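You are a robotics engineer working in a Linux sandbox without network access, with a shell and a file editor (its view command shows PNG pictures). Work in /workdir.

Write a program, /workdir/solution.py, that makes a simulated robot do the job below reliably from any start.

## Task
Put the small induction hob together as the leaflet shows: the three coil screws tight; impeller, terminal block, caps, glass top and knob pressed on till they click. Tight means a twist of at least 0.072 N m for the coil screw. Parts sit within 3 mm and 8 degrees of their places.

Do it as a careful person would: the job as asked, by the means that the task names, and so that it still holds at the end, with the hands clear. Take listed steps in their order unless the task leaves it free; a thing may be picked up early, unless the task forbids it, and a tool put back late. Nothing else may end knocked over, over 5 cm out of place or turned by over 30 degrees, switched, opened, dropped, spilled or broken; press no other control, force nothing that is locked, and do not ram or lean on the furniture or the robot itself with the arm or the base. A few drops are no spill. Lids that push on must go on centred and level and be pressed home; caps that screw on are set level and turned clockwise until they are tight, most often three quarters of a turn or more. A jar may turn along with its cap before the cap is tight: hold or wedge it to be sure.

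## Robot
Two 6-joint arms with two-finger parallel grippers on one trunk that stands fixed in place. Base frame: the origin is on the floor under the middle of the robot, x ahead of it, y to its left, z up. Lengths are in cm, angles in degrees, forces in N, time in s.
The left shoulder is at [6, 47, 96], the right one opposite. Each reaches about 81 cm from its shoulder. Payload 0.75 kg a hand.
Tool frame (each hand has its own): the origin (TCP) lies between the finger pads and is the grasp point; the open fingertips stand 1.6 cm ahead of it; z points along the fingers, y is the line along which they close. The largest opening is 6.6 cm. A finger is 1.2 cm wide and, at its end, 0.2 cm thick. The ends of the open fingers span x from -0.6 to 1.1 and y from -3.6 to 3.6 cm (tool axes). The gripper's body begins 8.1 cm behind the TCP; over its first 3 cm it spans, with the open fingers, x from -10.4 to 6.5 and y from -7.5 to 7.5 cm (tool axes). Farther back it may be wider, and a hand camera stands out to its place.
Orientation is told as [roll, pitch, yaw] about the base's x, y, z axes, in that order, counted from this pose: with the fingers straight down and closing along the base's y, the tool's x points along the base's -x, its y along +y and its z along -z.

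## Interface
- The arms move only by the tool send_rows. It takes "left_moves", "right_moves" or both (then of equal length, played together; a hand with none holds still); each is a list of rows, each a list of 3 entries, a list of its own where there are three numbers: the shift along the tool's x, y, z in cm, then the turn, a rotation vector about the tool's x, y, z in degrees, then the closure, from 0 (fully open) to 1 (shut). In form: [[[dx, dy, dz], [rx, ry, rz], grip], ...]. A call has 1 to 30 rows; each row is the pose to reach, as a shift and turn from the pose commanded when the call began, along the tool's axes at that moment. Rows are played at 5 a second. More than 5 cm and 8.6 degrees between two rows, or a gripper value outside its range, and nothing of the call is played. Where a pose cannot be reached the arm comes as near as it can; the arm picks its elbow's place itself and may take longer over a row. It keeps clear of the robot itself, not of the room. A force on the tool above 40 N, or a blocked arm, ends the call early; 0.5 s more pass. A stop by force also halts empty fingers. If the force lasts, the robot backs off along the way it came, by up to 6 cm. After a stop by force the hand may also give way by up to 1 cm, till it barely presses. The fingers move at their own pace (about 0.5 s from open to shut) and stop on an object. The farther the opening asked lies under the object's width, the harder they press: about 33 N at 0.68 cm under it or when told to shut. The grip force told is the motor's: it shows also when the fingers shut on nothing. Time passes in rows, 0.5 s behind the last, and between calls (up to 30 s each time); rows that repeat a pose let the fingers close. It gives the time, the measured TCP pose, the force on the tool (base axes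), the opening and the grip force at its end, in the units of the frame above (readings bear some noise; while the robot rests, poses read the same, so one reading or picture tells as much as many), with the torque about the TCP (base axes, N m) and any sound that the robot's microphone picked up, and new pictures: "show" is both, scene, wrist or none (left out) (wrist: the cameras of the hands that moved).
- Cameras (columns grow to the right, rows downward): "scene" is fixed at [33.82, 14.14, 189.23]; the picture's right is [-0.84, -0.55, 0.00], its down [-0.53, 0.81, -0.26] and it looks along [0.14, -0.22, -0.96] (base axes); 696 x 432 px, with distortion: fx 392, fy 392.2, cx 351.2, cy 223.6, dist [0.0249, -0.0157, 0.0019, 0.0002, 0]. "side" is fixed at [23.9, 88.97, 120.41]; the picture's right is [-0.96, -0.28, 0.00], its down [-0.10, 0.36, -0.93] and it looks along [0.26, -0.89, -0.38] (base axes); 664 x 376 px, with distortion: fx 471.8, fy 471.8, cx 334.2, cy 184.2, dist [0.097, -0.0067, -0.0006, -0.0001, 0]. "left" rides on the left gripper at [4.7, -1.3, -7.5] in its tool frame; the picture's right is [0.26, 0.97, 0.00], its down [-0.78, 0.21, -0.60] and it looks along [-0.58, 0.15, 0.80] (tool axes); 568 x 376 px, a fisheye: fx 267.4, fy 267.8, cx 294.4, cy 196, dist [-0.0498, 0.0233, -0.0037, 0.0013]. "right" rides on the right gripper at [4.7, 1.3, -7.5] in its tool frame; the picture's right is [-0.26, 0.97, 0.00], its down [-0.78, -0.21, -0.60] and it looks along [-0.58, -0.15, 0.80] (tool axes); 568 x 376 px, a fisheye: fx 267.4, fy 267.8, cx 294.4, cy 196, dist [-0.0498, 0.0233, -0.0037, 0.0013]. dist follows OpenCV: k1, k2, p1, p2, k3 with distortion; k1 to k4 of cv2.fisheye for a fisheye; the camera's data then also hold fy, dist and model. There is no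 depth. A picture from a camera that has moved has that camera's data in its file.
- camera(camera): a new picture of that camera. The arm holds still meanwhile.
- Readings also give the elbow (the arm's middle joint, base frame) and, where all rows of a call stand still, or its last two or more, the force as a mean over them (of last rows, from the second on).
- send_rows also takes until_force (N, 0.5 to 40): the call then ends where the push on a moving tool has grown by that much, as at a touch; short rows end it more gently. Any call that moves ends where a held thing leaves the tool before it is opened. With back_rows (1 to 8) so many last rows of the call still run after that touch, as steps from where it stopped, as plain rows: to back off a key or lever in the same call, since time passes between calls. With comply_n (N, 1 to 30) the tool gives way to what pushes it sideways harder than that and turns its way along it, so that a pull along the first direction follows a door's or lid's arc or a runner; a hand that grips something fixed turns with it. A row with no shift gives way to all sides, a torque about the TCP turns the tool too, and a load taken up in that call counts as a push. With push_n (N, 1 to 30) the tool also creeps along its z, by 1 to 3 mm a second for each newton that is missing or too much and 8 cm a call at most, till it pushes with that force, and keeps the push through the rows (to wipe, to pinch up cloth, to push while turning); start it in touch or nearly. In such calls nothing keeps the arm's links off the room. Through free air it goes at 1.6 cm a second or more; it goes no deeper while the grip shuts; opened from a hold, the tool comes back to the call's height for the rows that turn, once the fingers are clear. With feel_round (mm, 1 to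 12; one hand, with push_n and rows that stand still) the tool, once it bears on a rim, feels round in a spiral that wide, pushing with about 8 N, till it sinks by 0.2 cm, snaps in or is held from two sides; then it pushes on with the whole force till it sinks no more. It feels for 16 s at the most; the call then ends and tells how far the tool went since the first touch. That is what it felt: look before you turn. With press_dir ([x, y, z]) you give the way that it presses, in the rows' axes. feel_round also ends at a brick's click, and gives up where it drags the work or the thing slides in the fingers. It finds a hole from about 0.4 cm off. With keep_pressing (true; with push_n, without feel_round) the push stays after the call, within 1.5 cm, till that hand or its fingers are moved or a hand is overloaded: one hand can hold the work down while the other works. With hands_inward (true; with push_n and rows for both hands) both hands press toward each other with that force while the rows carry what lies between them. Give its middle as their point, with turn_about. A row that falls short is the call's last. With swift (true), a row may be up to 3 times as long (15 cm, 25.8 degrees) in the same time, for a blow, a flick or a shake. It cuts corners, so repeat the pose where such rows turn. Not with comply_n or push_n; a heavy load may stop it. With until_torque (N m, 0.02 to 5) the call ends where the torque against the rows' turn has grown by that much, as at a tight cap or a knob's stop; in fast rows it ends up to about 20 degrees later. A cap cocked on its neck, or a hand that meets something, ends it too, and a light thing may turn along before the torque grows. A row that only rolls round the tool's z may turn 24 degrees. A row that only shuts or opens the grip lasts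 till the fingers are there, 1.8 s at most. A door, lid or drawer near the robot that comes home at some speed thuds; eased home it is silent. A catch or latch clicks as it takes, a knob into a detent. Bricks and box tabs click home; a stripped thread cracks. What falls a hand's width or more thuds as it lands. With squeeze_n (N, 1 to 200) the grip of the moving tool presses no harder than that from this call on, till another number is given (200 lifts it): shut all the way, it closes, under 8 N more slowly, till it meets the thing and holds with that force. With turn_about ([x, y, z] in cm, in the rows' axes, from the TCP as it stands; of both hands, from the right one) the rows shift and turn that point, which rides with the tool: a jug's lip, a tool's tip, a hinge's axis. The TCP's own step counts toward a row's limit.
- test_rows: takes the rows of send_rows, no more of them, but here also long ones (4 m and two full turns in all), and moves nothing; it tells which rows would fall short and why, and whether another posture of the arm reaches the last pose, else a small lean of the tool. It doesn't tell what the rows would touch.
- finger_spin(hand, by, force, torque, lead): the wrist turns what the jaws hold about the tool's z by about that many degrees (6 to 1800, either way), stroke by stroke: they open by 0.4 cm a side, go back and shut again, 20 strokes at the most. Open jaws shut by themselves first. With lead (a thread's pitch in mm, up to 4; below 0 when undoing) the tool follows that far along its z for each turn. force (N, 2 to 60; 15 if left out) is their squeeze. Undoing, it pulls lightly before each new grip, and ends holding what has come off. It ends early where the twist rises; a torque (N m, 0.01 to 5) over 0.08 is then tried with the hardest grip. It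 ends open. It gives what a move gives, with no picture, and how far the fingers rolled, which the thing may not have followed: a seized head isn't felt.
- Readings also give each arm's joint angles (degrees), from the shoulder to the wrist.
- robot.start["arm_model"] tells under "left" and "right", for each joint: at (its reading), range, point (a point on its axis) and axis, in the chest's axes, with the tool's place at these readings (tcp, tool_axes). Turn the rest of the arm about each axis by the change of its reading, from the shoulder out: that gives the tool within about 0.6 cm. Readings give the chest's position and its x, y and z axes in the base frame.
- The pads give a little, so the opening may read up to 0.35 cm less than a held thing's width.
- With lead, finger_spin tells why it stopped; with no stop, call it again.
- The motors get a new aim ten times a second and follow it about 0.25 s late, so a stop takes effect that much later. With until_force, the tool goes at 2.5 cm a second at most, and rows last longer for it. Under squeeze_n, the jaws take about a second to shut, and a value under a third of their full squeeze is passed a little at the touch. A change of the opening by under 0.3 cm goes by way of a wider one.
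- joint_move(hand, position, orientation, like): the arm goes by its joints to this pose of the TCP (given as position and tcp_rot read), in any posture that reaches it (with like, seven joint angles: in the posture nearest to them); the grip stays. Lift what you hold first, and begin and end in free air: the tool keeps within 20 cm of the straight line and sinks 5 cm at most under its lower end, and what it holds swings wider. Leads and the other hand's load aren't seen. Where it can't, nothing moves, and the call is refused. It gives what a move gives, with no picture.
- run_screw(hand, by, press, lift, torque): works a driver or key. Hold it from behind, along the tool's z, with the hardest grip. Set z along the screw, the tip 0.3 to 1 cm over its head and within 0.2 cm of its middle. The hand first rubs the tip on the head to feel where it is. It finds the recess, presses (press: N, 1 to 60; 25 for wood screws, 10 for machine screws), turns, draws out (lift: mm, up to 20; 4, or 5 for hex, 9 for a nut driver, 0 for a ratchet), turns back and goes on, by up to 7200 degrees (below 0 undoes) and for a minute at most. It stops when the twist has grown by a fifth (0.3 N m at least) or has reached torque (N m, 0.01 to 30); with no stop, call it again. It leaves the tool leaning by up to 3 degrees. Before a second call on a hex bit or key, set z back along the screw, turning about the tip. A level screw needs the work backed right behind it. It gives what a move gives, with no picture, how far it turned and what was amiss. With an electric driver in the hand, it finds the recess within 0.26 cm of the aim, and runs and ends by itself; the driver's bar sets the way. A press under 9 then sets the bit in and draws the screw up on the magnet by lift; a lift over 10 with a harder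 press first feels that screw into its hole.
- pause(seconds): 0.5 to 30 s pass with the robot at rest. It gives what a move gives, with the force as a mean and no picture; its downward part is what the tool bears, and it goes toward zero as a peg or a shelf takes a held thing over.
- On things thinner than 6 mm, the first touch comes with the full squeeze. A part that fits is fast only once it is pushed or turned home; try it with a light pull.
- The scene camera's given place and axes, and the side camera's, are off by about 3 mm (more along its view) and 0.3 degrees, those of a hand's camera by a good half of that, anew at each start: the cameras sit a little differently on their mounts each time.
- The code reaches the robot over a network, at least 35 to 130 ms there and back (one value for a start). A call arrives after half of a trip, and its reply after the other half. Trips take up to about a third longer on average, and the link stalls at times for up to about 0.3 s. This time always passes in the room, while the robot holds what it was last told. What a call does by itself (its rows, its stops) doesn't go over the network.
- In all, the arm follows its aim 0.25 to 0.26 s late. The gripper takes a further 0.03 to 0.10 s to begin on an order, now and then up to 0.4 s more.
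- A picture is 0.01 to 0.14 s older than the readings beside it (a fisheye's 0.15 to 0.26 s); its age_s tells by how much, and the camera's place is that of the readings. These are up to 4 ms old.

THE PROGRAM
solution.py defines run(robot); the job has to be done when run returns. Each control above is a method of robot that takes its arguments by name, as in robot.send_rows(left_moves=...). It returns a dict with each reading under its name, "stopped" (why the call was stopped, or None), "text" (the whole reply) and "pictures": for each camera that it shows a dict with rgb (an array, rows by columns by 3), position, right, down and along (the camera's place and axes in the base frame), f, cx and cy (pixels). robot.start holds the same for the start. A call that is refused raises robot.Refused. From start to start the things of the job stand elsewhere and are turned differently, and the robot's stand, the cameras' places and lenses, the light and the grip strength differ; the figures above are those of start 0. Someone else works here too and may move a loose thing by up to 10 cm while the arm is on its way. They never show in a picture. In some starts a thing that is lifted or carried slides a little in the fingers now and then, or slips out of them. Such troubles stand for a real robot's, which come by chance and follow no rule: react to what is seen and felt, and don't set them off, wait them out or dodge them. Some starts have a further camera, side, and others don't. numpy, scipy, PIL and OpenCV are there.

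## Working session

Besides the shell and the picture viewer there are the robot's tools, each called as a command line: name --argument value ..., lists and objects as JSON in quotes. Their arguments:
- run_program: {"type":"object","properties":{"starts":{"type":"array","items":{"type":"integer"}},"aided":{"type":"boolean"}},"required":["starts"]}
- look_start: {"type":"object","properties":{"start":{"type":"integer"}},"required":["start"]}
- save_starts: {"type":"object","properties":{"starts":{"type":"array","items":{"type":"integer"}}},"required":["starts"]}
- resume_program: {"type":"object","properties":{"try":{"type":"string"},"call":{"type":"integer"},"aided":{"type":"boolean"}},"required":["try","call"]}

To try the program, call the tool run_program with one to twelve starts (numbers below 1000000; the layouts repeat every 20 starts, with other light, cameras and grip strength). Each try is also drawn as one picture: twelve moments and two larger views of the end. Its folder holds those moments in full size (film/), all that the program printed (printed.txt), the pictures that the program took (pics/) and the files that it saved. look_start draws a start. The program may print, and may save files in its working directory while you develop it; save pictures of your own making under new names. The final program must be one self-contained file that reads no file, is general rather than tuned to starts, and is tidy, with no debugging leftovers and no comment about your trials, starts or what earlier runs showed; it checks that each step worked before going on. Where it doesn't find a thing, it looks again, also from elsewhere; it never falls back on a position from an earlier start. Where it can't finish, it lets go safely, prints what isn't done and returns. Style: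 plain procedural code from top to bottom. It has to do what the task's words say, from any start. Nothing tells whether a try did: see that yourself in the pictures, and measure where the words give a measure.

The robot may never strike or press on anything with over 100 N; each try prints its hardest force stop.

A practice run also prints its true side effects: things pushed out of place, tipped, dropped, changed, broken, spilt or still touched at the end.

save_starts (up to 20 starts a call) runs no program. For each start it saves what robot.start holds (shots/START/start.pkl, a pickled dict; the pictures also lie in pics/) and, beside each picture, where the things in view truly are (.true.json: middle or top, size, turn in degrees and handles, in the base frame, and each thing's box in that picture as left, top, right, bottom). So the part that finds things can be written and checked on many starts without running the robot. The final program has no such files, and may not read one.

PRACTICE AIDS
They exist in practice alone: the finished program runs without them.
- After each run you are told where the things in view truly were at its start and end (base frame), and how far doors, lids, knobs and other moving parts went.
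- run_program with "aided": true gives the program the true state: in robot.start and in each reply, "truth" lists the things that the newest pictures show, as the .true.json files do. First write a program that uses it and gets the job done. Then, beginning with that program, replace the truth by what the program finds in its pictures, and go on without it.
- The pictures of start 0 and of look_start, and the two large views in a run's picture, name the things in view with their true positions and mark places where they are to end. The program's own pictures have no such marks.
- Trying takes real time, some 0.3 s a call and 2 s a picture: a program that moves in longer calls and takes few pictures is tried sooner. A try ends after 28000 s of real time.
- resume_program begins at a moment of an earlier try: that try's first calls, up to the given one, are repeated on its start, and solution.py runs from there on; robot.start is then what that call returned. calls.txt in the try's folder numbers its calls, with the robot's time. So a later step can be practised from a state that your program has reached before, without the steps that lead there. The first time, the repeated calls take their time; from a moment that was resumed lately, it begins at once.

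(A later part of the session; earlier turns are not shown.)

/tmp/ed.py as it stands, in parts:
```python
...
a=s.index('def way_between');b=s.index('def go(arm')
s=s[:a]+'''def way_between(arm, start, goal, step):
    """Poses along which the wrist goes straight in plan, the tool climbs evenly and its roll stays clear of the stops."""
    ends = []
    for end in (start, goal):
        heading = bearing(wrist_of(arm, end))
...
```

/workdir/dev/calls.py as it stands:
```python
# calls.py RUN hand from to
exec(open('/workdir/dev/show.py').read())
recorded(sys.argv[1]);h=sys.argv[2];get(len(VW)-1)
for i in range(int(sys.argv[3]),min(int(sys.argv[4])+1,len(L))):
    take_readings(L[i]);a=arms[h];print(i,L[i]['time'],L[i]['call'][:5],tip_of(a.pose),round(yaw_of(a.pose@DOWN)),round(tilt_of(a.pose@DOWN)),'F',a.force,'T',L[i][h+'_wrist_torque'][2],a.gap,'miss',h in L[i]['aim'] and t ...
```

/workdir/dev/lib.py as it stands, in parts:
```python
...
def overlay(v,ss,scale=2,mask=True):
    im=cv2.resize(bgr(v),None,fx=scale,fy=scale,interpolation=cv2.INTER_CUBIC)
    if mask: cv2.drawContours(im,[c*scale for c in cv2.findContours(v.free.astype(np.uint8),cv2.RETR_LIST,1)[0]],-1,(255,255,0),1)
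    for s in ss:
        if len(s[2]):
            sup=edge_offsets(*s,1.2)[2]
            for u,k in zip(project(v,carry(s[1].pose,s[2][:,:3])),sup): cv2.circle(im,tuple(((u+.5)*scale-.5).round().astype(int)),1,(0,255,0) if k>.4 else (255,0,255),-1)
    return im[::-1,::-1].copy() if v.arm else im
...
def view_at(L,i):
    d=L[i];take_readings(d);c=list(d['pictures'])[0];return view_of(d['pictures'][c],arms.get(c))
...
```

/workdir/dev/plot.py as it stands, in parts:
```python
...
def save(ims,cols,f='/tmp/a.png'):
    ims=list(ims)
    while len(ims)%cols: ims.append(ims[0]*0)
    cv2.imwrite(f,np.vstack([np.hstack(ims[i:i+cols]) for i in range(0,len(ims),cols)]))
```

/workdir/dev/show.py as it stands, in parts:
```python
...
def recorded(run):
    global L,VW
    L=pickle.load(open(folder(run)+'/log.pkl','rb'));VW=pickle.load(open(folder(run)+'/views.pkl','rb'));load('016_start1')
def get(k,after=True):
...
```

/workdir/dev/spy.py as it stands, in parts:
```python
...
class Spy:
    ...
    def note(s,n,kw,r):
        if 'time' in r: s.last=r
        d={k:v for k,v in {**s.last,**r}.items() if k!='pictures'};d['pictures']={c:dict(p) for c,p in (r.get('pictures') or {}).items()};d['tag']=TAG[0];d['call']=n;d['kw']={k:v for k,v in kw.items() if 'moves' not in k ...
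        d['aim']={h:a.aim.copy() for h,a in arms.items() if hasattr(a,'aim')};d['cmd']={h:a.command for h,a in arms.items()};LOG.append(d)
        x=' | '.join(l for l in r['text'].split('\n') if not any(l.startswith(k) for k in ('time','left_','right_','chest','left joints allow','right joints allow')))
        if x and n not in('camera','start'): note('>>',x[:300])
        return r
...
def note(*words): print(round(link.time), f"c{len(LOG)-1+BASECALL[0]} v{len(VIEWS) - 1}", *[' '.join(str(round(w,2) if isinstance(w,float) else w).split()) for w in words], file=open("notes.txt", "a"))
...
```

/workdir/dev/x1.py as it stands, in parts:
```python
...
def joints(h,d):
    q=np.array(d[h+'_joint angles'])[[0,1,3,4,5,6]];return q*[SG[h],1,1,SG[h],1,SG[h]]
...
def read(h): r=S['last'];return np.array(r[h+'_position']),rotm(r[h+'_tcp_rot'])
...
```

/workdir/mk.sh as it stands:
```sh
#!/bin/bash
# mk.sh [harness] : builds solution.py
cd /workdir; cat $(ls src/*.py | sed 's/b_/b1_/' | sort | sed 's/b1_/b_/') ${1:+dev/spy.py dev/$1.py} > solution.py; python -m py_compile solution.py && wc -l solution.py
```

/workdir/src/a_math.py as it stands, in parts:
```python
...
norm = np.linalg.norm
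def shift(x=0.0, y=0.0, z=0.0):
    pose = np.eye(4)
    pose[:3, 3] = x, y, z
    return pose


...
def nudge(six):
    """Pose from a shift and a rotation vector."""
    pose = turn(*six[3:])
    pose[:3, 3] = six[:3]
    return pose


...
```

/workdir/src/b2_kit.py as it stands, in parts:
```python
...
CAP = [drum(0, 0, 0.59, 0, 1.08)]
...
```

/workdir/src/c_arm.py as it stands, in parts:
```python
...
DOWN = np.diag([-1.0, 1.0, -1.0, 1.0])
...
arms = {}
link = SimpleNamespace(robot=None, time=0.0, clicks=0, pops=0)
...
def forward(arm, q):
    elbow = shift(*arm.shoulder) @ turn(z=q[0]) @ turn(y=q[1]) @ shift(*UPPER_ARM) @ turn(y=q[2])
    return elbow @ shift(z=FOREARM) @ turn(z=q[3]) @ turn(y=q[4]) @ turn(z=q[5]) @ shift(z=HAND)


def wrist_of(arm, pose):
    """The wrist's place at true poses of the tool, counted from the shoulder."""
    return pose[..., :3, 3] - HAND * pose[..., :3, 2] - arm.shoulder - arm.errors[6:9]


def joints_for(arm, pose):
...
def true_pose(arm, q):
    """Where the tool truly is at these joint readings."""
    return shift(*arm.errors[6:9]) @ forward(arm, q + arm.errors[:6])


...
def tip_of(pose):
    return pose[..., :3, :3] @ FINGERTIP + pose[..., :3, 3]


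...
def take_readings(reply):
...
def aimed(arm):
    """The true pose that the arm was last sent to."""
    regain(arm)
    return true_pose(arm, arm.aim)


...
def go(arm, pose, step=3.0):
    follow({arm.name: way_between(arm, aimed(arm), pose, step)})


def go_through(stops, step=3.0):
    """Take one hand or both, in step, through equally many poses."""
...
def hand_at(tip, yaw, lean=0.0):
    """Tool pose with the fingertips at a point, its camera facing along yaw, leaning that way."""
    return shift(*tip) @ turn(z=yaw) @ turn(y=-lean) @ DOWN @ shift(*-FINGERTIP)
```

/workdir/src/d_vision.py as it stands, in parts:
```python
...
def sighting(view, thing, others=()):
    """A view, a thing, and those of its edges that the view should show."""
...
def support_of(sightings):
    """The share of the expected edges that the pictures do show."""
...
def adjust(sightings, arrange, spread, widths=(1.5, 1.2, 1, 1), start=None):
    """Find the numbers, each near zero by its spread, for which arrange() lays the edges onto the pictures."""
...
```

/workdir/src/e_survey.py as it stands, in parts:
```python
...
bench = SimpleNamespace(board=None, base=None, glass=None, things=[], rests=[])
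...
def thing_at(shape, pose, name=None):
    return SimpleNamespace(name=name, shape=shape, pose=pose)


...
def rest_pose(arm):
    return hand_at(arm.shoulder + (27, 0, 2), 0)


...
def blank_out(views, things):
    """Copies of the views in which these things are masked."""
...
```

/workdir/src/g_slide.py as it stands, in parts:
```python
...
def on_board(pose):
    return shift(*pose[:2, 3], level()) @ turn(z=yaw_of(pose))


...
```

```bash
cd /workdir; grep STATE runs/040*/notes.txt | cut -c10-; for s in 1 10; do grep -B6 "at grasp" runs/040_start$s/notes.txt | tail -4; done; python dev/calls.py 040:1 right 82 90;python dev/calls.py 040:10 right 84 91; grep lying runs/040*/notes.txt | cut -c10-; sed -n '3,100p' runs/040_start13/notes.txt | cut -c1-120
```

```text
start1/notes.txt:100 c56 v24 STATE survey 20:11:38 cpu 49
start10/notes.txt:102 c56 v24 STATE survey 20:11:39 cpu 50
start13/notes.txt:104 c56 v24 STATE survey 20:11:31 cpu 50
start13/notes.txt:381 c216 v47 STATE parked 20:14:45 cpu 56
start14/notes.txt:104 c56 v24 STATE survey 20:11:36 cpu 49
start14/notes.txt:343 c192 v44 STATE parked 20:14:22 cpu 54
start7/notes.txt:100 c56 v24 STATE survey 20:11:42 cpu 49
start7/notes.txt:332 c190 v44 STATE parked 20:14:21 cpu 54
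173 c81 v27 slide [58.7 10.16 1.09] [58.72 9.81 -0.02] [ 0.24 -0.09 -0.03 -0.21 -0.15 -0.08] [-2.5 3.77 2.66 3.9 ]
177 c84 v27 ---- key strip left 14
187 c87 v28 refit key strip 0.93 [-0.01 0. -0. 0. -0. 0.03]
192 c90 v28 at grasp [ 0.24 -0.36 0.35] [-4.6 6.6 1.3]
176 c81 v27 slide [58.91 10.5 0.72] [59.02 10.12 0.54] [ 0.15 -0.35 0.04 0.07 -0.33 0.07] [-2.42 3.39 3.64 3.76]
179 c84 v27 ---- key strip left 14
190 c87 v28 refit key strip 0.92 [-0.01 -0.04 0. -0. -0. 0.09]
195 c91 v28 at grasp [ 0.37 -0.39 0.39] [-2. 2.1 2. ]
82 173.7 send_ [46.86 -1.8  79.15] 1 20 F [-6.5 -7.2  3.8] T 0.01 0.46 miss [-0.01  0.04 -0.  ]
83 174.9 send_ [46.92 -1.56 79.32] 1 20 F [-5.07 -5.9   1.5 ] T 0.0 1.86 miss [0.05 0.27 0.16]
84 176.7 send_ [46.91 -1.7  82.87] 1 20 F [ 0.3  0.3 -4.1] T 0.03 1.86 miss [0.04 0.13 0.22]
85 181.1 send_ [ 32.99 -47.05  98.06] 0 0 F [ 2.  -0.1 -2.2] T 0.02 1.86 miss [-0.01 -0.05  0.06]
86 186.5 send_ [ 33.02 -47.07  98.12] 0 0 F [ 2.1  0.7 -1.3] T -0.01 1.86 miss [ 0.02 -0.07  0.12]
87 187.2 send_ [ 33.02 -47.08  98.13] 0 0 F [ 1.9   0.23 -1.4 ] T -0.01 1.86 miss [ 0.02 -0.08  0.13]
88 188.6 send_ [ 33.02 -47.08  98.14] 0 0 F [ 1.4  0.5 -1.3] T -0.02 1.86 miss [ 0.02 -0.08  0.14]
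89 190.2 send_ [ 33.02 -47.08  98.16] 0 0 F [ 2.  -0.2 -0.9] T 0.02 1.86 miss [ 0.02 -0.08  0.16]
90 191.6 send_ [ 33.02 -47.09  98.17] 0 0 F [ 2.5  0.9 -1.5] T -0.06 1.86 miss [ 0.02 -0.09  0.17]
84 179.3 send_ [47.07 -1.25 82.84] 1 20 F [ 0.  -0.3 -4.3] T 0.05 1.85 miss [-0.01  0.19  0.41]
85 183.8 send_ [ 32.85 -47.02  97.94] 0 0 F [ 1.4  0.  -2.9] T -0.02 1.85 miss [-0.15 -0.02 -0.06]
86 189.2 send_ [ 32.89 -47.02  98.03] 0 0 F [ 1.5  0.  -1.3] T -0.04 1.85 miss [-0.11 -0.02  0.03]
87 190.0 send_ [ 32.89 -47.03  98.04] 0 0 F [ 1.75 -0.02 -1.61] T 0.02 1.85 miss [-0.11 -0.03  0.04]
88 191.5 send_ [ 32.89 -47.03  98.06] 0 0 F [ 1.3  0.8 -1.8] T -0.02 1.85 miss [-0.11 -0.03  0.06]
89 192.5 send_ [ 32.89 -47.03  98.07] 0 0 F [ 1.2 -0.3 -1.6] T -0.03 1.85 miss [-0.11 -0.03  0.07]
90 194.1 send_ [ 32.89 -47.05  98.1 ] 0 0 F [ 1.6  0.9 -1.3] T -0.01 1.85 miss [-0.11 -0.05  0.1 ]
91 195.3 send_ [ 32.89 -47.05  98.11] 0 0 F [ 2.  -0.4 -1.6] T -0.02 1.85 miss [-0.11 -0.05  0.11]
start13/notes.txt:351 c198 v46 lying 0.85 [0. 0.05 0.11 0.28 0.01 0.05]
start13/notes.txt:381 c216 v47 lying 0.82 [ 0. 0.12 0.1 0.2 0.05 -0.23]
start14/notes.txt:314 c175 v43 lying 0.86 [-0.02 0.03 0.13 0.4 -0.07 0.59]
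start14/notes.txt:343 c192 v44 lying 0.84 [ 0.03 0.1 0.16 0.42 0.16 -1.06]
start7/notes.txt:302 c171 v43 lying 0.87 [-0.03 0.01 0.12 0.36 -0.05 0.43]
start7/notes.txt:332 c190 v44 lying 0.85 [ 0.05 0.13 0.11 0.26 -0.07 0.61]
143 c59 v25 confirm glass top 0.7 [ 0.06 -0.01 0.05 0. 0.13 0.04]
149 c63 v25 slide [59.08 30.55 -0.95] [59.32 29.87 -0.27] [ 0.08 -0.67 0.02] [-0.04 3. ]
150 c64 v25 slide [59.14 33.07 -0.95] [59.34 32.32 -0.27] [ 0.04 -0.74 0.01] [0.48 2.62]
152 c65 v25 slide [59.57 35.76 -0.23] [59.37 34.78 -0.27] [-0.19 -0.98 -0.02] [0.45 2.26]
153 c66 v25 slide [59.57 35.76 -0.33] [59.39 36.41 -0.27] [-0.2 0.65 -0. ] [-0.83 1.69]
160 c71 v26 confirm glass top 0.69 [-0.09 0.01 0.03 -0.01 0.11 0.3 ]
166 c75 v26 slide [59.45 36.07 -0.53] [59.39 36.41 -0.27] [-0.12 0.35 -0.03] [-0.42 2.96]
180 c82 v28 confirm base 0.7 [-0. 0.05 0.05 0.06 0.02 0.06]
186 c86 v28 slide [58.93 1.46 0.71] [59.02 0.92 -0.31] [ 0.3 -0.35 -0.01 -0.12 -0.31 -0.01] [-4.35 4.27 4.41 4.22]
187 c87 v28 slide [58.96 3.79 0.72] [59.03 3.38 -0.31] [ 0.28 -0.2 -0.01 -0.14 -0.18 -0.03] [-3.54 4. 4.1 4.11]
188 c88 v28 slide [58.98 6.26 0.6 ] [59.05 5.85 -0.31] [ 0.25 -0.23 -0.02 -0.13 -0.21 -0. ] [-3.51 3.91 4. 4.02]
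190 c89 v28 slide [59. 8.67 0.36] [59.06 8.31 -0.31] [ 0.19 -0.22 -0.02 -0.08 -0.22 0.02] [-3.45 3.81 3.98 3.92]
190 c90 v28 slide [59.04 10.2 0.26] [59.07 9.95 -0.31] [ 0.15 -0.13 -0.03 -0.09 -0.12 0. ] [-3.21 3.7 3.94 3.78]
194 c93 v28 ---- key strip left 14
205 c96 v29 refit key strip 0.92 [-0.02 0.01 0. -0. -0. 0.07]
210 c99 v29 at grasp [-0.11 0.12 -0.15] [-0.5 0.9 1.8]
211 c100 v29 closed [-0.08 0.12 -0.14] 1.4
217 c103 v30 in hand 0.89 [ 0.04 -0.01 -0.02 -0.08 -0.46 0.08]
217 c103 v30 confirm base 0.84 [-0.14 -0.08 0.04 0.02 0.03 -0.11]
220 c105 v31 in hand 0.89 [ 0. -0. -0.02 0.05 -0.19 0.01]
220 c105 v31 confirm base 0.82 [-0.01 0. 0.05 0.03 0.04 0. ]
227 c112 v31 down 1.0 [ 0.08 -0.03 1.07] [ 1. -0.4 2. ]
228 c113 v31 down 0.7 [0.01 0.02 0.69] [-1.4 1.8 1.4]
229 c114 v31 down 0.4 [0.03 0.01 0.43] [-0.3 0.8 2.5]
231 c115 v31 down 0.15 [0.06 0. 0.21] [0.7 1.9 3.2]
232 c116 v31 down -0.1 [ 0.09 -0. 0.19] [-1.4 3. 4.9]
234 c118 v32 press 3 [46.98 9.25 79.58] [-0.9 2.2 10.1] 0
234 c118 v32 seated [ 0.08 -0. 0.11]
239 c122 v33 confirm base 0.85 [-0.04 -0. 0.04 0.02 0.02 -0.05]
239 c122 v33 refit key strip 0.9 [ 0.11 0.01 0.17 0.08 0.03 -0.15]
239 c122 v33 ---- cap left 0
244 c124 v34 refit cap 0.9 [ 0. -0.01 0. -0. 0. 0. ]
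251 c130 v34 at grasp [-0.15 0.14 -0.11] [-2.4 1.8 1.2]
252 c131 v34 closed [-0.08 0.05 -0.11] 1.13
259 c134 v35 in hand 0.61 [-0.06 0. -0.01 0. -0.1 -0. ]
259 c134 v35 confirm base 0.61 [-0.21 0.04 0. 0. -0.01 0.37]
261 c136 v36 in hand 0.76 [ 0. 0. 0. 0. -0.09 -0. ]
261 c136 v36 confirm base 0.77 [-0.27 -0.06 0.01 0.03 0.01 -0.38]
268 c143 v36 down 1.0 [ 0.04 -0.01 1.04] [ 1. -0.3 2.7]
269 c144 v36 down 0.7 [ 0.11 -0.06 0.96] [ 1.1 -0.3 9.4]
271 c146 v37 press 5 [46.36 17.84 80.35] [-0.3 -0.3 13.1] 0
272 c147 v37 press 10 [46.17 18.11 79.51] [-0.5 1. 10.5] 0
273 c148 v37 press 14 [46.22 18.15 79.3 ] [-0.7 1.6 22.7] 0
274 c149 v37 press 18 [46.22 18.16 79.3 ] [-3.7 4.2 27.5] 0
274 c149 v37 seated [-0. 0.32 -0.13]
278 c153 v38 confirm base 0.74 [-0.01 -0.03 0.01 0.01 0.01 -0.06]
278 c153 v38 refit cap 0.26 [-0. 0. -0.14 0.46 -0.15 0. ]
287 c157 v40 confirm base 0.66 [ 0.65 -0. 0.12 -0. 0.16 -0.18]
293 c161 v40 slide [59.16 9.73 -1.35] [59.07 9.95 -0.31] [-0.3 0.1 0.02 0.12 -0. -0.04] [ 4.83 -3.29 -1.93 -1.9 ]
297 c164 v40 ---- cap left 14
306 c167 v41 refit cap 0.93 [ 0.01 -0.02 0. -0. -0. 0. ]
312 c171 v41 at grasp [ 0.06 -0.02 -0.05] [-3.5 2.1 2.1]
313 c172 v41 closed [ 0.14 -0.09 0.01] 1.13
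320 c175 v42 in hand 0.66 [-0.14 0.01 -0.04 -0.01 0.45 0. ]
320 c175 v42 confirm base 0.81 [-0.01 -0.12 -0.02 0.01 0.07 0.34]
323 c177 v43 in hand 0.69 [-0.01 0.01 -0.01 -0. 0.2 0. ]
323 c177 v43 confirm base 0.77 [-0.01 0. -0.01 0.07 0.14 -0.02]
331 c185 v43 down 1.0 [-0.12 0.12 0.76] [-6.8 6. 1.4]
332 c186 v43 down 0.7 [-0.16 0.07 0.6 ] [-6.4 5.6 0.9]
334 c187 v43 down 0.4 [-0.13 -0.01 0.52] [-2.5 2.9 2.4]
335 c188 v43 down 0.15 [-0.08 0.02 0.21] [-1.9 3.1 1.5]
337 c189 v43 down -0.1 [-0.04 -0.03 0.13] [ 0.3 -0.7 1.8]
339 c191 v44 press 5 [47.04 1.76 79.67] [-3.6 2.7 10. ] 0
339 c192 v44 >> heard: snap
340 c192 v44 press 10 [47.07 1.81 79.54] [ 1.3 -1.1 15. ] 1
340 c192 v44 seated [-0. 0.01 -0.05]
344 c196 v45 confirm base 0.8 [ 0.04 -0.02 -0.03 0. 0.09 0.05]
344 c196 v45 refit cap 0.9 [-0.05 -0.01 0.02 0.25 -0.65 -0. ]
351 c198 v46 lying 0.85 [0. 0.05 0.11 0.28 0.01 0.05]
381 c216 v47 lying 0.82 [ 0. 0.12 0.1 0.2 0.05 -0.23]
381 c216 v47 STATE parked 20:14:45 cpu 56
381 c216 v47 Traceback (most recent call last): File "solution.py", line 1837, in run main() ~~~~^^ File "solution.py", 
```

```bash
cd /workdir && cat > dev/joints.py <<'E'
# joints.py RUN hand from to
exec(open('/workdir/dev/show.py').read())
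recorded(sys.argv[1]);h=sys.argv[2];get(len(VW)-1);q0=c0=None
for i in range(int(sys.argv[3]),min(int(sys.argv[4])+1,len(L))):
    take_readings(L[i]);a=arms[h]
    if L[i]['cmd'][h] is None: continue
    c=joints_for(a,L[i]['cmd'][h]);J=[0,1,2,4]
    if q0 is not None: print(i,L[i]['time'],'dq',(a.q-q0)[J],'dc',(c-c0)[J],'lead',(c-a.q)[J],'short',(L[i]['aim'][h]-a.q)[J],'miss',tip_of(a.pose)-tip_of(true_pose(a,L[i]['aim'][h])),round(norm(wrist_of(a,a.pose)),1))
    q0,c0=a.q,c
E
python dev/joints.py 040:1 left 85 90;python dev/joints.py 040:10 left 85 91; python dev/joints.py 040:13 left 173 190; python dev/show.py 040:13 2 300 2 35 36 35n 38n
```

```text
86 186.5 dq [-24.93  21.02 -33.18   6.59] dc [-25.02  22.45 -32.55   6.24] lead [-0.14 -0.39  0.02 -0.35] short [-0.02  0.15 -0.27  0.2 ] miss [-0.04 -0.    0.03] 56.0
87 187.2 dq [-0.   -0.01  0.08 -0.07] dc [0. 0. 0. 0.] lead [-0.14 -0.38 -0.06 -0.28] short [-0.02  0.16 -0.35  0.27] miss [-0.05  0.01 -0.  ] 56.0
88 188.6 dq [ 0.    1.66  1.07 -2.72] dc [-0.    1.73  0.83 -2.53] lead [-0.15 -0.31 -0.31 -0.1 ] short [-0.03  0.23 -0.58  0.44] miss [-0.07  0.04 -0.05] 55.8
89 190.2 dq [-0.06  1.44  0.06 -0.68] dc [ 0.    1.    0.26 -1.23] lead [-0.08 -0.76 -0.1  -0.65] short [ 0.03 -0.22 -0.38 -0.11] miss [-0.24  0.23 -0.44] 55.8
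90 191.6 dq [-0.01  0.04 -0.85 -0.82] dc [ 0.19  0.17 -1.55 -0.39] lead [ 0.11 -0.63 -0.8  -0.22] short [0.04 0.03 0.52 0.38] miss [ 0.24 -0.36  0.35] 55.9
86 189.2 dq [-21.16  17.09 -25.26  -2.65] dc [-21.36  18.86 -25.48  -2.46] lead [-0.12  0.08 -0.87  0.32] short [ 0.06  0.54 -1.19  0.75] miss [-0.17  0.14 -0.06] 55.3
87 190.0 dq [-0.03  0.02 -0.03  0.05] dc [0. 0. 0. 0.] lead [-0.09  0.06 -0.84  0.26] short [ 0.09  0.52 -1.17  0.69] miss [-0.17  0.15 -0.08] 55.3
88 191.5 dq [-0.02  2.08  0.43 -2.23] dc [-0.03  1.88  0.56 -2.42] lead [-0.1  -0.15 -0.72  0.07] short [ 0.08  0.3  -1.    0.47] miss [-0.18  0.24 -0.23] 55.2
89 192.5 dq [ 0.02  0.26 -0.94  0.44] dc [ 0.41  0.18 -1.68  0.58] lead [ 0.29 -0.23 -1.45  0.2 ] short [ 0.06  0.04 -0.05  0.02] miss [ 0.    0.02 -0.  ] 55.4
90 194.1 dq [ 0.13  1.22  0.38 -1.16] dc [-0.01  1.    1.48 -1.56] lead [ 0.16 -0.44 -0.35 -0.2 ] short [-0.07 -0.16 -0.19 -0.06] miss [-0.05  0.18 -0.28] 55.3
91 195.3 dq [ 0.    0.35 -1.27 -0.31] dc [-0.37  0.19 -1.21 -0.36] lead [-0.22 -0.6  -0.29 -0.25] short [-0.07 -0.22  1.12 -0.07] miss [ 0.37 -0.39  0.39] 55.6
174 319.3 dq [ -7.11  27.03 -61.87  36.8 ] dc [ -7.33  28.43 -61.45  36.42] lead [-0.14 -0.3  -0.22 -0.08] short [-0.04  0.09 -0.15  0.39] miss [ 0.1  -0.04  0.04] 57.5
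175 320.2 dq [-0.01  0.01  0.09 -0.09] dc [0. 0. 0. 0.] lead [-0.13 -0.31 -0.31  0.01] short [-0.04  0.08 -0.23  0.49] miss [ 0.09 -0.04 -0.01] 57.5
176 321.9 dq [-0.02  1.51  1.91 -3.22] dc [ 0.11  1.24  2.32 -3.89] lead [ 0.01 -0.58  0.11 -0.66] short [ 0.01 -0.19  0.17 -0.17] miss [-0.01  0.03 -0.12] 57.1
177 322.7 dq [ 0.01  0.13 -0.09  0.1 ] dc [0. 0. 0. 0.] lead [-0.   -0.71  0.2  -0.76] short [-0.   -0.32  0.26 -0.27] miss [-0.04  0.04 -0.21] 57.1
178 323.9 dq [ 0.05  0.23  0.55 -0.91] dc [ 0.24  0.1   0.41 -0.57] lead [ 0.19 -0.84  0.06 -0.42] short [-0.01 -0.45  0.11  0.08] miss [-0.02  0.03 -0.41] 57.0
179 324.9 dq [ 0.05 -0.48  0.41  0.22] dc [-0.06 -2.12  0.06  0.53] lead [ 0.09 -2.49 -0.29 -0.11] short [-0.06  0.03 -0.3  -0.14] miss [-0.11  0.15 -0.15] 57.0
180 325.7 dq [-0.   -0.06 -0.32 -0.4 ] dc [-0.27  0.91 -1.16 -0.46] lead [-0.17 -1.51 -1.12 -0.17] short [-0.05  0.09  0.02  0.26] miss [ 0.15 -0.03  0.13] 57.0
181 326.5 dq [-0.02  0.11 -0.39  0.19] dc [-0.04  1.02  0.42  0.45] lead [-0.19 -0.61 -0.32  0.08] short [-0.04 -0.02  0.41  0.07] miss [ 0.15 -0.17  0.24] 57.1
182 327.5 dq [-0.03 -0.06  0.22  0.21] dc [-0.02 -0.52  0.75  0.03] lead [-0.18 -1.07  0.22 -0.09] short [-0.01  0.04  0.19 -0.14] miss [ 0.04 -0.04  0.14] 57.1
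183 328.4 dq [-0.01 -0.02  0.95 -0.52] dc [-0.    0.54  0.11 -0.34] lead [-0.17 -0.51 -0.62  0.09] short [ 0.    0.06 -0.75  0.38] miss [-0.14  0.17 -0.35] 56.9
184 329.6 dq [-0.02  0.18 -1.14  0.58] dc [ 0.02  0.04 -1.18  0.35] lead [-0.13 -0.66 -0.66 -0.14] short [ 0.03 -0.12  0.38 -0.2 ] miss [ 0.07 -0.04  0.07] 57.1
185 331.0 dq [-0.03  0.01  1.35 -1.14] dc [ 0.    0.28  0.99 -0.63] lead [-0.1  -0.39 -1.02  0.36] short [ 0.06  0.16 -0.74  0.43] miss [-0.12  0.12 -0.24] 56.9
186 332.4 dq [-0.04  0.19 -0.05 -0.11] dc [-0.    0.24  0.12 -0.36] lead [-0.06 -0.33 -0.85  0.11] short [ 0.1   0.19 -0.52  0.16] miss [-0.16  0.07 -0.1 ] 56.9
187 333.9 dq [-0.02  0.16 -0.15 -0.12] dc [-0.    0.21  0.18 -0.39] lead [-0.04 -0.29 -0.52 -0.16] short [ 0.12  0.25 -0.23 -0.09] miss [-0.13 -0.01  0.12] 56.9
188 335.3 dq [ 0.08  0.31  0.01 -0.26] dc [ 0.01  0.19  0.12 -0.31] lead [-0.11 -0.41 -0.41 -0.2 ] short [ 0.04  0.13 -0.11 -0.13] miss [-0.08  0.02  0.06] 56.9
189 336.7 dq [-0.01  0.04  0.11 -0.37] dc [-0.    0.2   0.1  -0.29] lead [-0.11 -0.25 -0.42 -0.12] short [ 0.04  0.28 -0.11 -0.07] miss [-0.04 -0.03  0.23] 56.9
190 337.5 dq [ 0.    0.02  0.01 -0.02] dc [0. 0. 0. 0.] lead [-0.11 -0.26 -0.43 -0.1 ] short [ 0.04  0.27 -0.12 -0.04] miss [-0.04 -0.03  0.21] 56.9
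```

View /tmp/a.png

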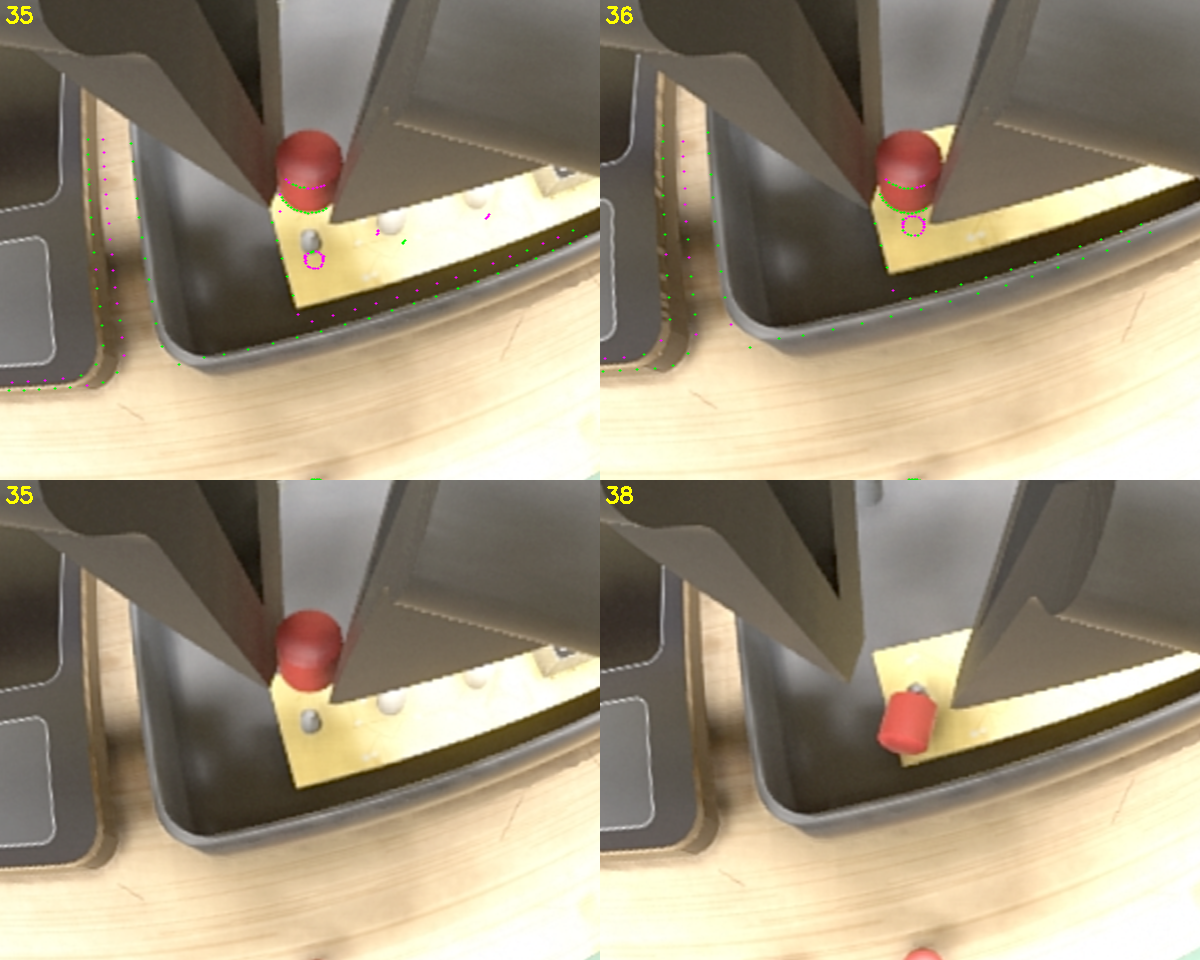

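```bash
cd /workdir && grep -n "joint_move\|like" dev/*.py | cut -c1-220; cat > /tmp/v.py <<'E'
exec(open('/workdir/dev/show.py').read())
recorded('040:13');v=get(35);cap=min((t for t in bench.things if t.name=='cap'),key=lambda t:-t.pose[2,3]);cp=cap.pose
v=get(35,False);w=blank_out([v],[thing_at(CAP,cp)])[0];b=bench.base;p=on_board(b.pose);ims=[]
for dx in (-.4,-.2,0,.1,.2,.3,.4):
    def arr(n): b.pose=p@nudge(n)
    n=np.array([dx,0,0,0,0,0.]);arr(n);ss=[sighting(w,b,bench.things)]
    n=adjust(ss,arr,(.3,.3,.06,.12,.12,1),(2,1.5,1.2,1,1,1),n);print(dx,n,support_of(ss))
    if dx in(-.2,.3): ims.append(overlay(v,ss,2,False)[:,100:1000])
save(ims,2)
for a in arms.values(): print(a.errors)
E
python /tmp/v.py
```

```text
dev/x1.py:70:    r=S['robot'].joint_move(hand=h,position=list(map(float,p)),orientation=list(Rot.from_matrix(R@R0).as_euler('xyz',degrees=True)))
-0.4 [-0.51 -0.06  0.01  0.01  0.01 -0.18] 0.6759347100469326
-0.2 [-0.21  0.05  0.01  0.01  0.    0.42] 0.5986834918069329
0 [0.16 0.01 0.03 0.02 0.03 0.2 ] 0.6313138685073791
0.1 [ 0.17 -0.01  0.03  0.02  0.02  0.1 ] 0.6528387015617322
0.2 [ 0.16 -0.02  0.02  0.02  0.02  0.04] 0.648868833866497
0.3 [0.44 0.18 0.02 0.   0.02 1.06] 0.48713969904340865
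0.4 [0.46 0.02 0.02 0.01 0.02 0.24] 0.5936318846258724
[-0.66  0.23 -0.56  1.95 -0.65  1.43 -0.27 -0.11 -0.16 -0.06  0.15 -0.15  0.06  0.21  0.07]
[-0.21  0.11  0.25  0.12  0.83 -2.69  0.29  0.11  0.15 -0.   -0.06 -0.15  0.04 -0.05  0.32]
```

View /tmp/a.png

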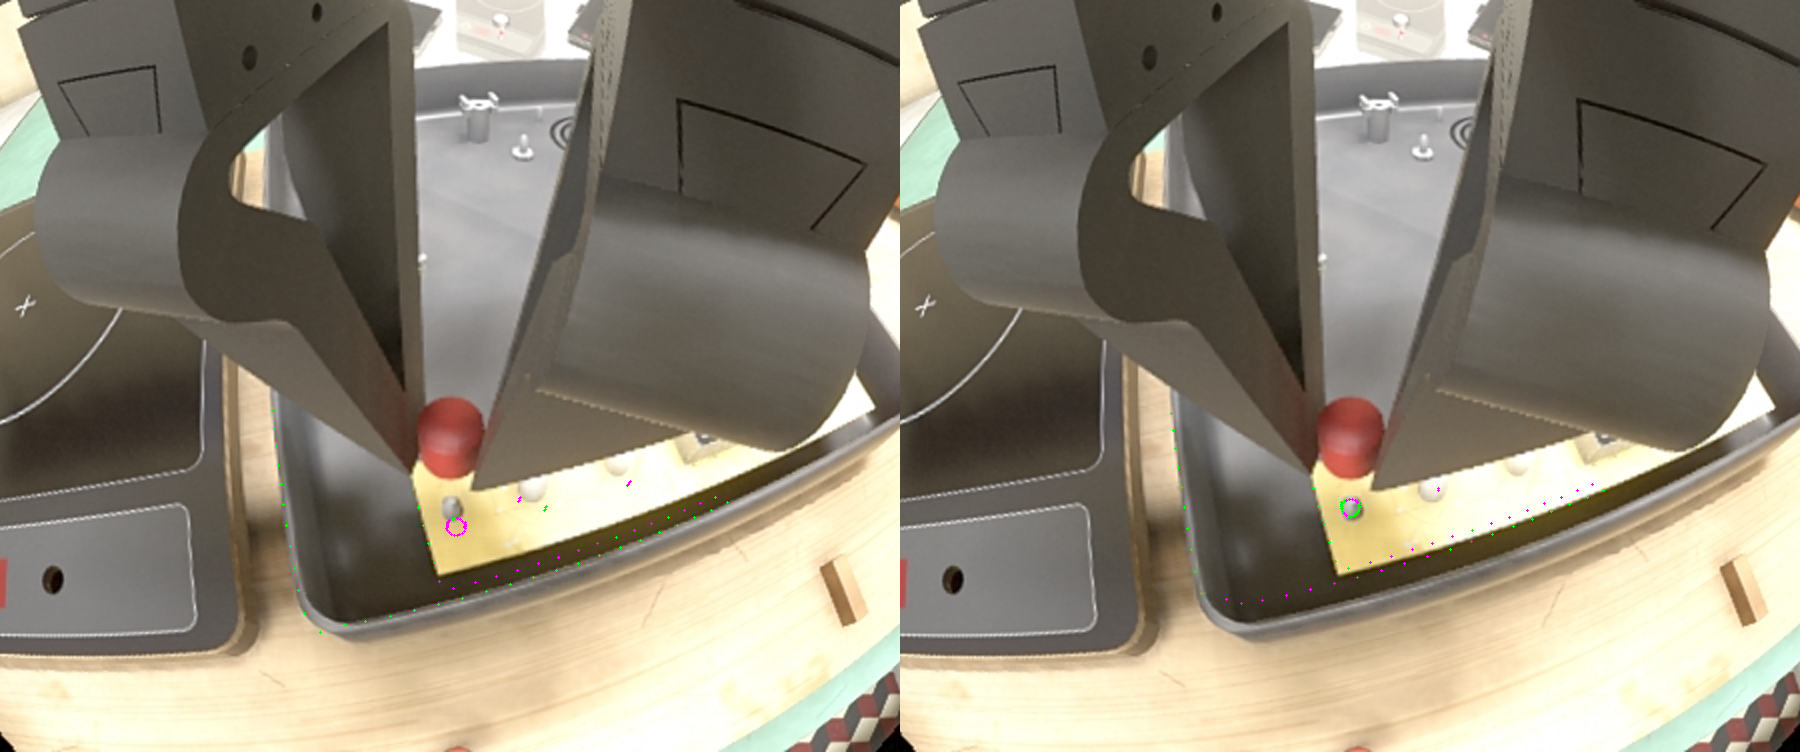

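```bash
cd /workdir && cat > /tmp/v.py <<'E'
exec(open('/workdir/dev/show.py').read())
recorded('040:13');ims=[]
for k in (33,35,42,8):
    v=get(k) if k>24 else (get(33),view_at(L,VW[k]['i']))[1]
    if k<25: bench.base.pose=VW[25]['things'][1][1]
    ims.append(overlay(v,[sighting(v,bench.base,bench.things)],2,True)[:,100:1050])
save(ims,2)
E
python /tmp/v.py
cat > dev/x6.py <<'E'
RESUME=None
def jm(a,c,like):
    C=forward(a,c);e=Rotation.from_matrix((C@DOWN)[:3,:3]).as_euler('xyz',degrees=True)
    kw=dict(like=[c[0],c[1],0,*c[2:]]) if like else {}
    take_readings(link.robot.joint_move(hand=a.name,position=C[:3,3].tolist(),orientation=e.tolist(),**{k:list(map(float,v)) for k,v in kw.items()}));a.command=C
def main():
    a=arms['right'];note(a.q,link.robot.start['right_joint angles'])
    go_through({'left':[shift(z=4)@aimed(arms['left']),rest_pose(arms['left'])]})
    for like in (1,0):
        P=hand_at((48,-5,85),50,14);go(a,shift(z=6)@P);go(a,P);c=joints_for(a,a.command)
        for j,steps in ((2,[.3]*5+[-.3]*7),(1,[.2]*3+[-.5]*6),(4,[-.15]*3+[.15]*6)):
            for s in steps:
                c=c+np.eye(6)[j]*s;q=a.q;jm(a,c,like);note(like,j,s,link.time,'dq',a.q-q,'lead',c-a.q)
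E
./mk.sh x6
```

```text
1852 solution.py
```

View /tmp/a.png

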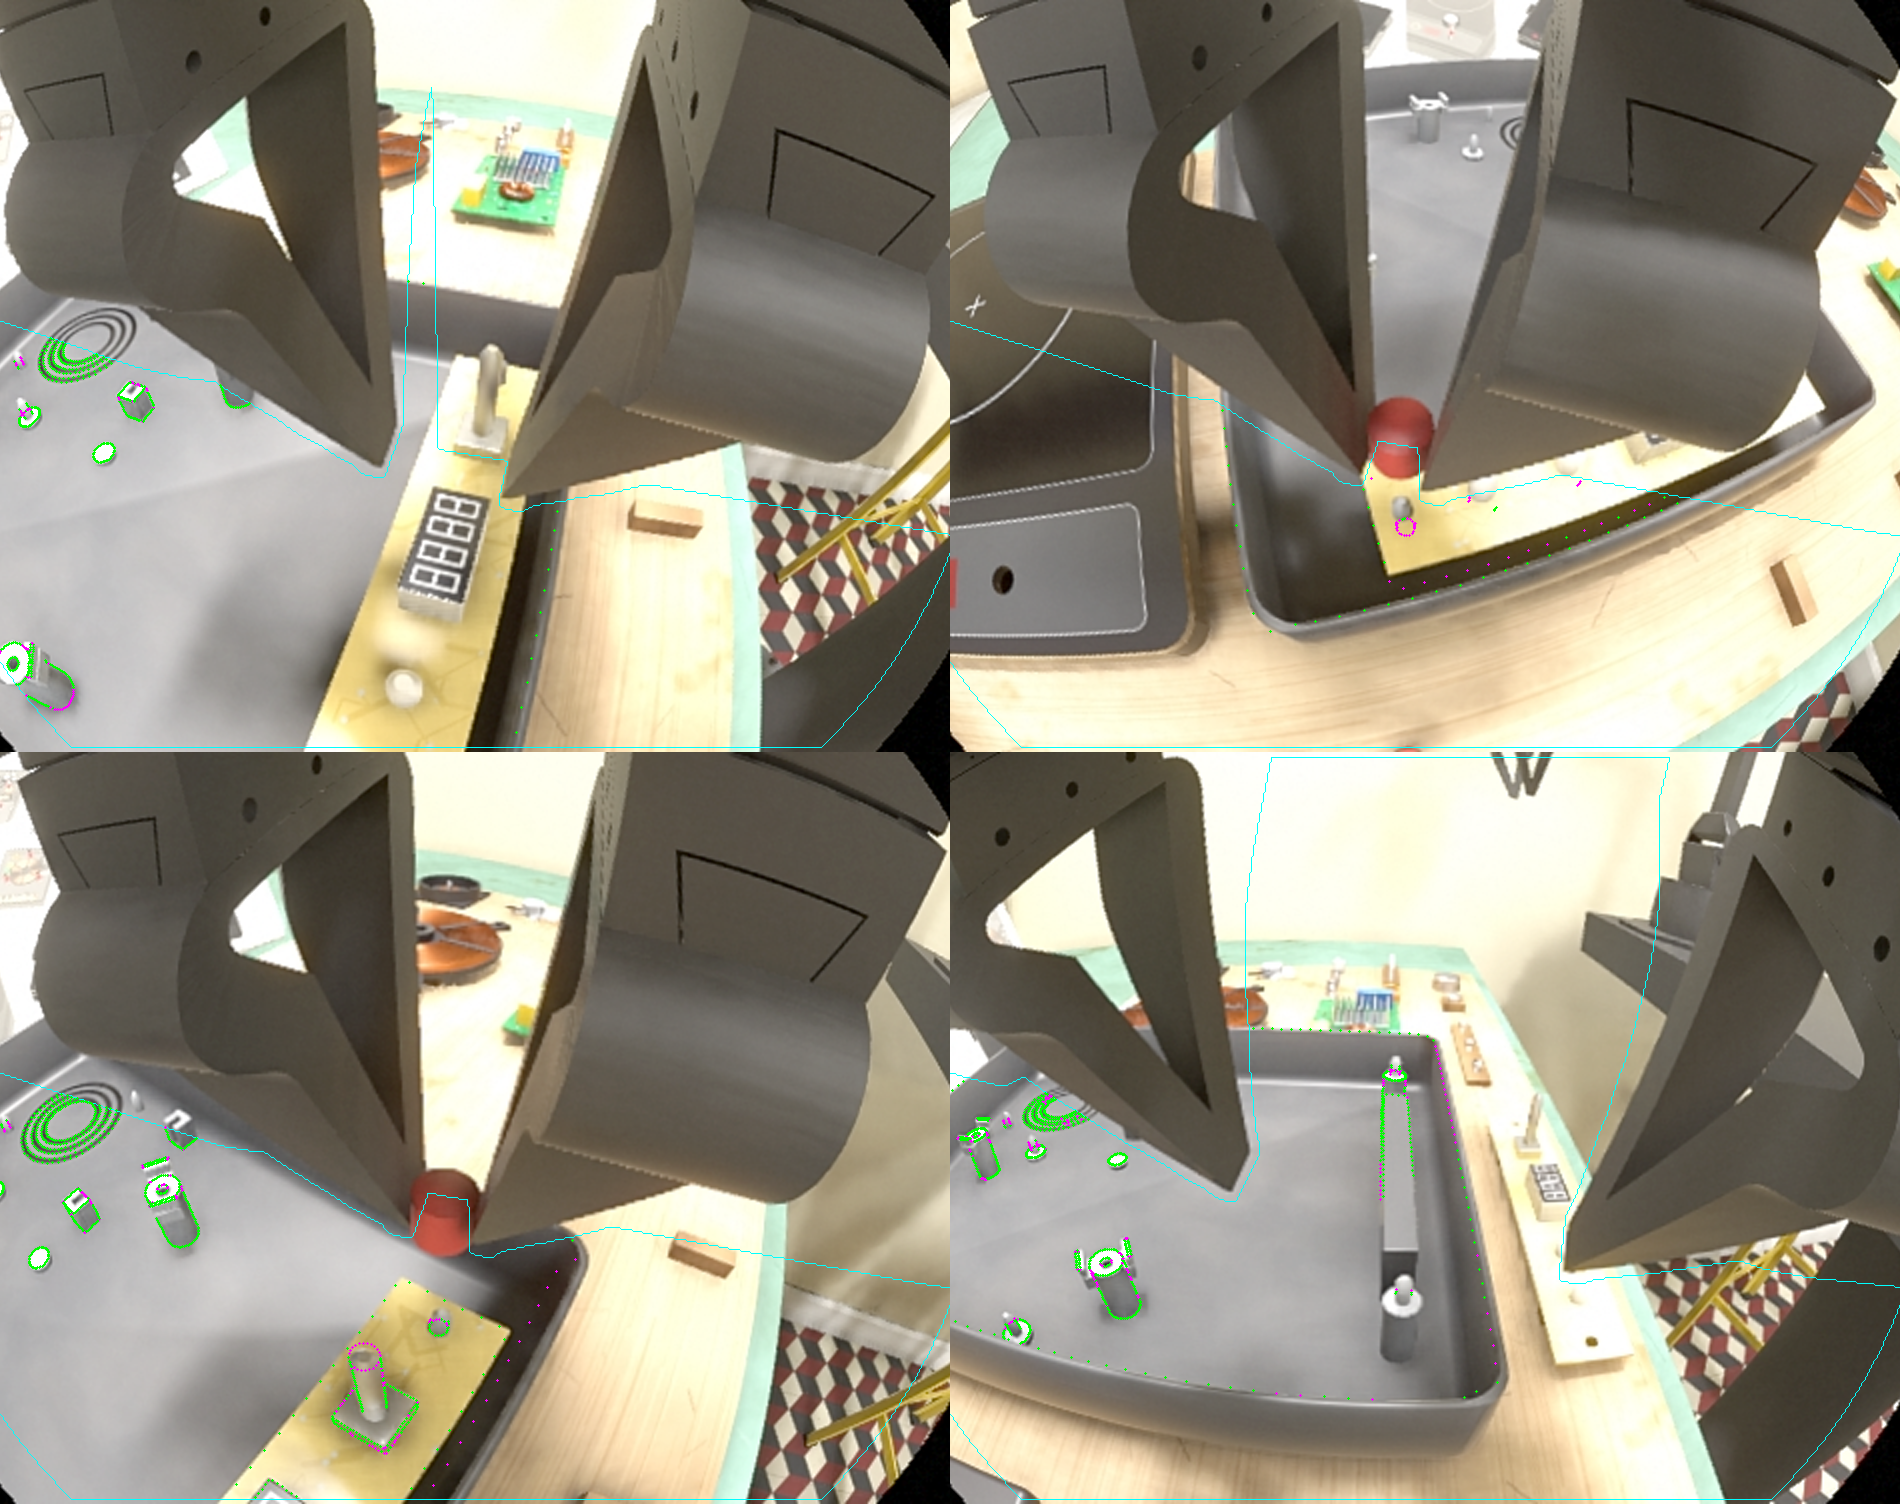

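run_program --starts '[13]' --aided true

```text
start 13: the program ran to its end; ended at 64 s after 67 calls; force stops 0; side effects: none; picture: runs/041_start13/film.png
truly, at the start (base frame, cm): cooling fan frame middle [69.8, -41.5, 76.0], turned -90.0 degrees; green power module middle [49.8, -23.5, 77.1], turned -90.0 degrees; key and display strip middle [39.8, -1.5, 78.1], turned -90.0 degrees; touch key spring middle [52.8, -34.5, 76.0], turned -90.0 degrees; touch key spring middle [52.8, -39.0, 76.0], turned -90.0 degrees; air baffle middle [46.8, -41.5, 76.3], turned -90.0 degrees; induction coil middle [65.4, -25.5, 76.8], turned -90.0 degrees; sensor holder middle [52.8, -43.5, 75.9], turned -90.0 degrees; heat sensor middle [40.8, -32.5, 76.0], turned -90.0 degrees; fan impeller middle [60.3, -41.5, 75.9], turned -90.0 degrees; red retaining cap middle [39.8, 15.0, 75.8], turned -90.0 degrees; red retaining cap middle [39.8, 19.4, 75.8], turned -90.0 degrees; red retaining cap middle [39.8, 23.8, 75.8], turned -90.0 degrees; red retaining cap middle [39.8, 28.2, 75.8], turned -90.0 degrees; mains terminal block middle [46.8, -34.0, 76.0], turned -90.0 degrees; coil screw middle [40.8, -17.5, 75.8], turned -90.0 degrees
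truly, at the end (base frame, cm): cooling fan frame middle [69.8, -41.5, 76.0], turned -90.0 degrees; green power module middle [49.8, -23.5, 77.1], turned -90.0 degrees; key and display strip middle [39.8, -1.5, 78.1], turned -90.0 degrees; touch key spring middle [52.8, -34.5, 76.0], turned -90.0 degrees; touch key spring middle [52.8, -39.0, 76.0], turned -90.0 degrees; air baffle middle [46.8, -41.5, 76.3], turned -90.0 degrees; induction coil middle [65.4, -25.5, 76.8], turned -90.0 degrees; sensor holder middle [52.8, -43.5, 75.9], turned -90.0 degrees; heat sensor middle [40.8, -32.5, 76.0], turned -90.0 degrees; fan impeller middle [60.3, -41.5, 75.9], turned -90.0 degrees; red retaining cap middle [39.8, 15.0, 75.8], turned -90.0 degrees; red retaining cap middle [39.8, 19.4, 75.8], turned -90.0 degrees; red retaining cap middle [39.8, 23.8, 75.8], turned -90.0 degrees; red retaining cap middle [39.8, 28.2, 75.8], turned -90.0 degrees; mains terminal block middle [46.8, -34.0, 76.0], turned -90.0 degrees; glass hob top middle [59.0, 27.5, 76.5], turned -90.0 degrees
```

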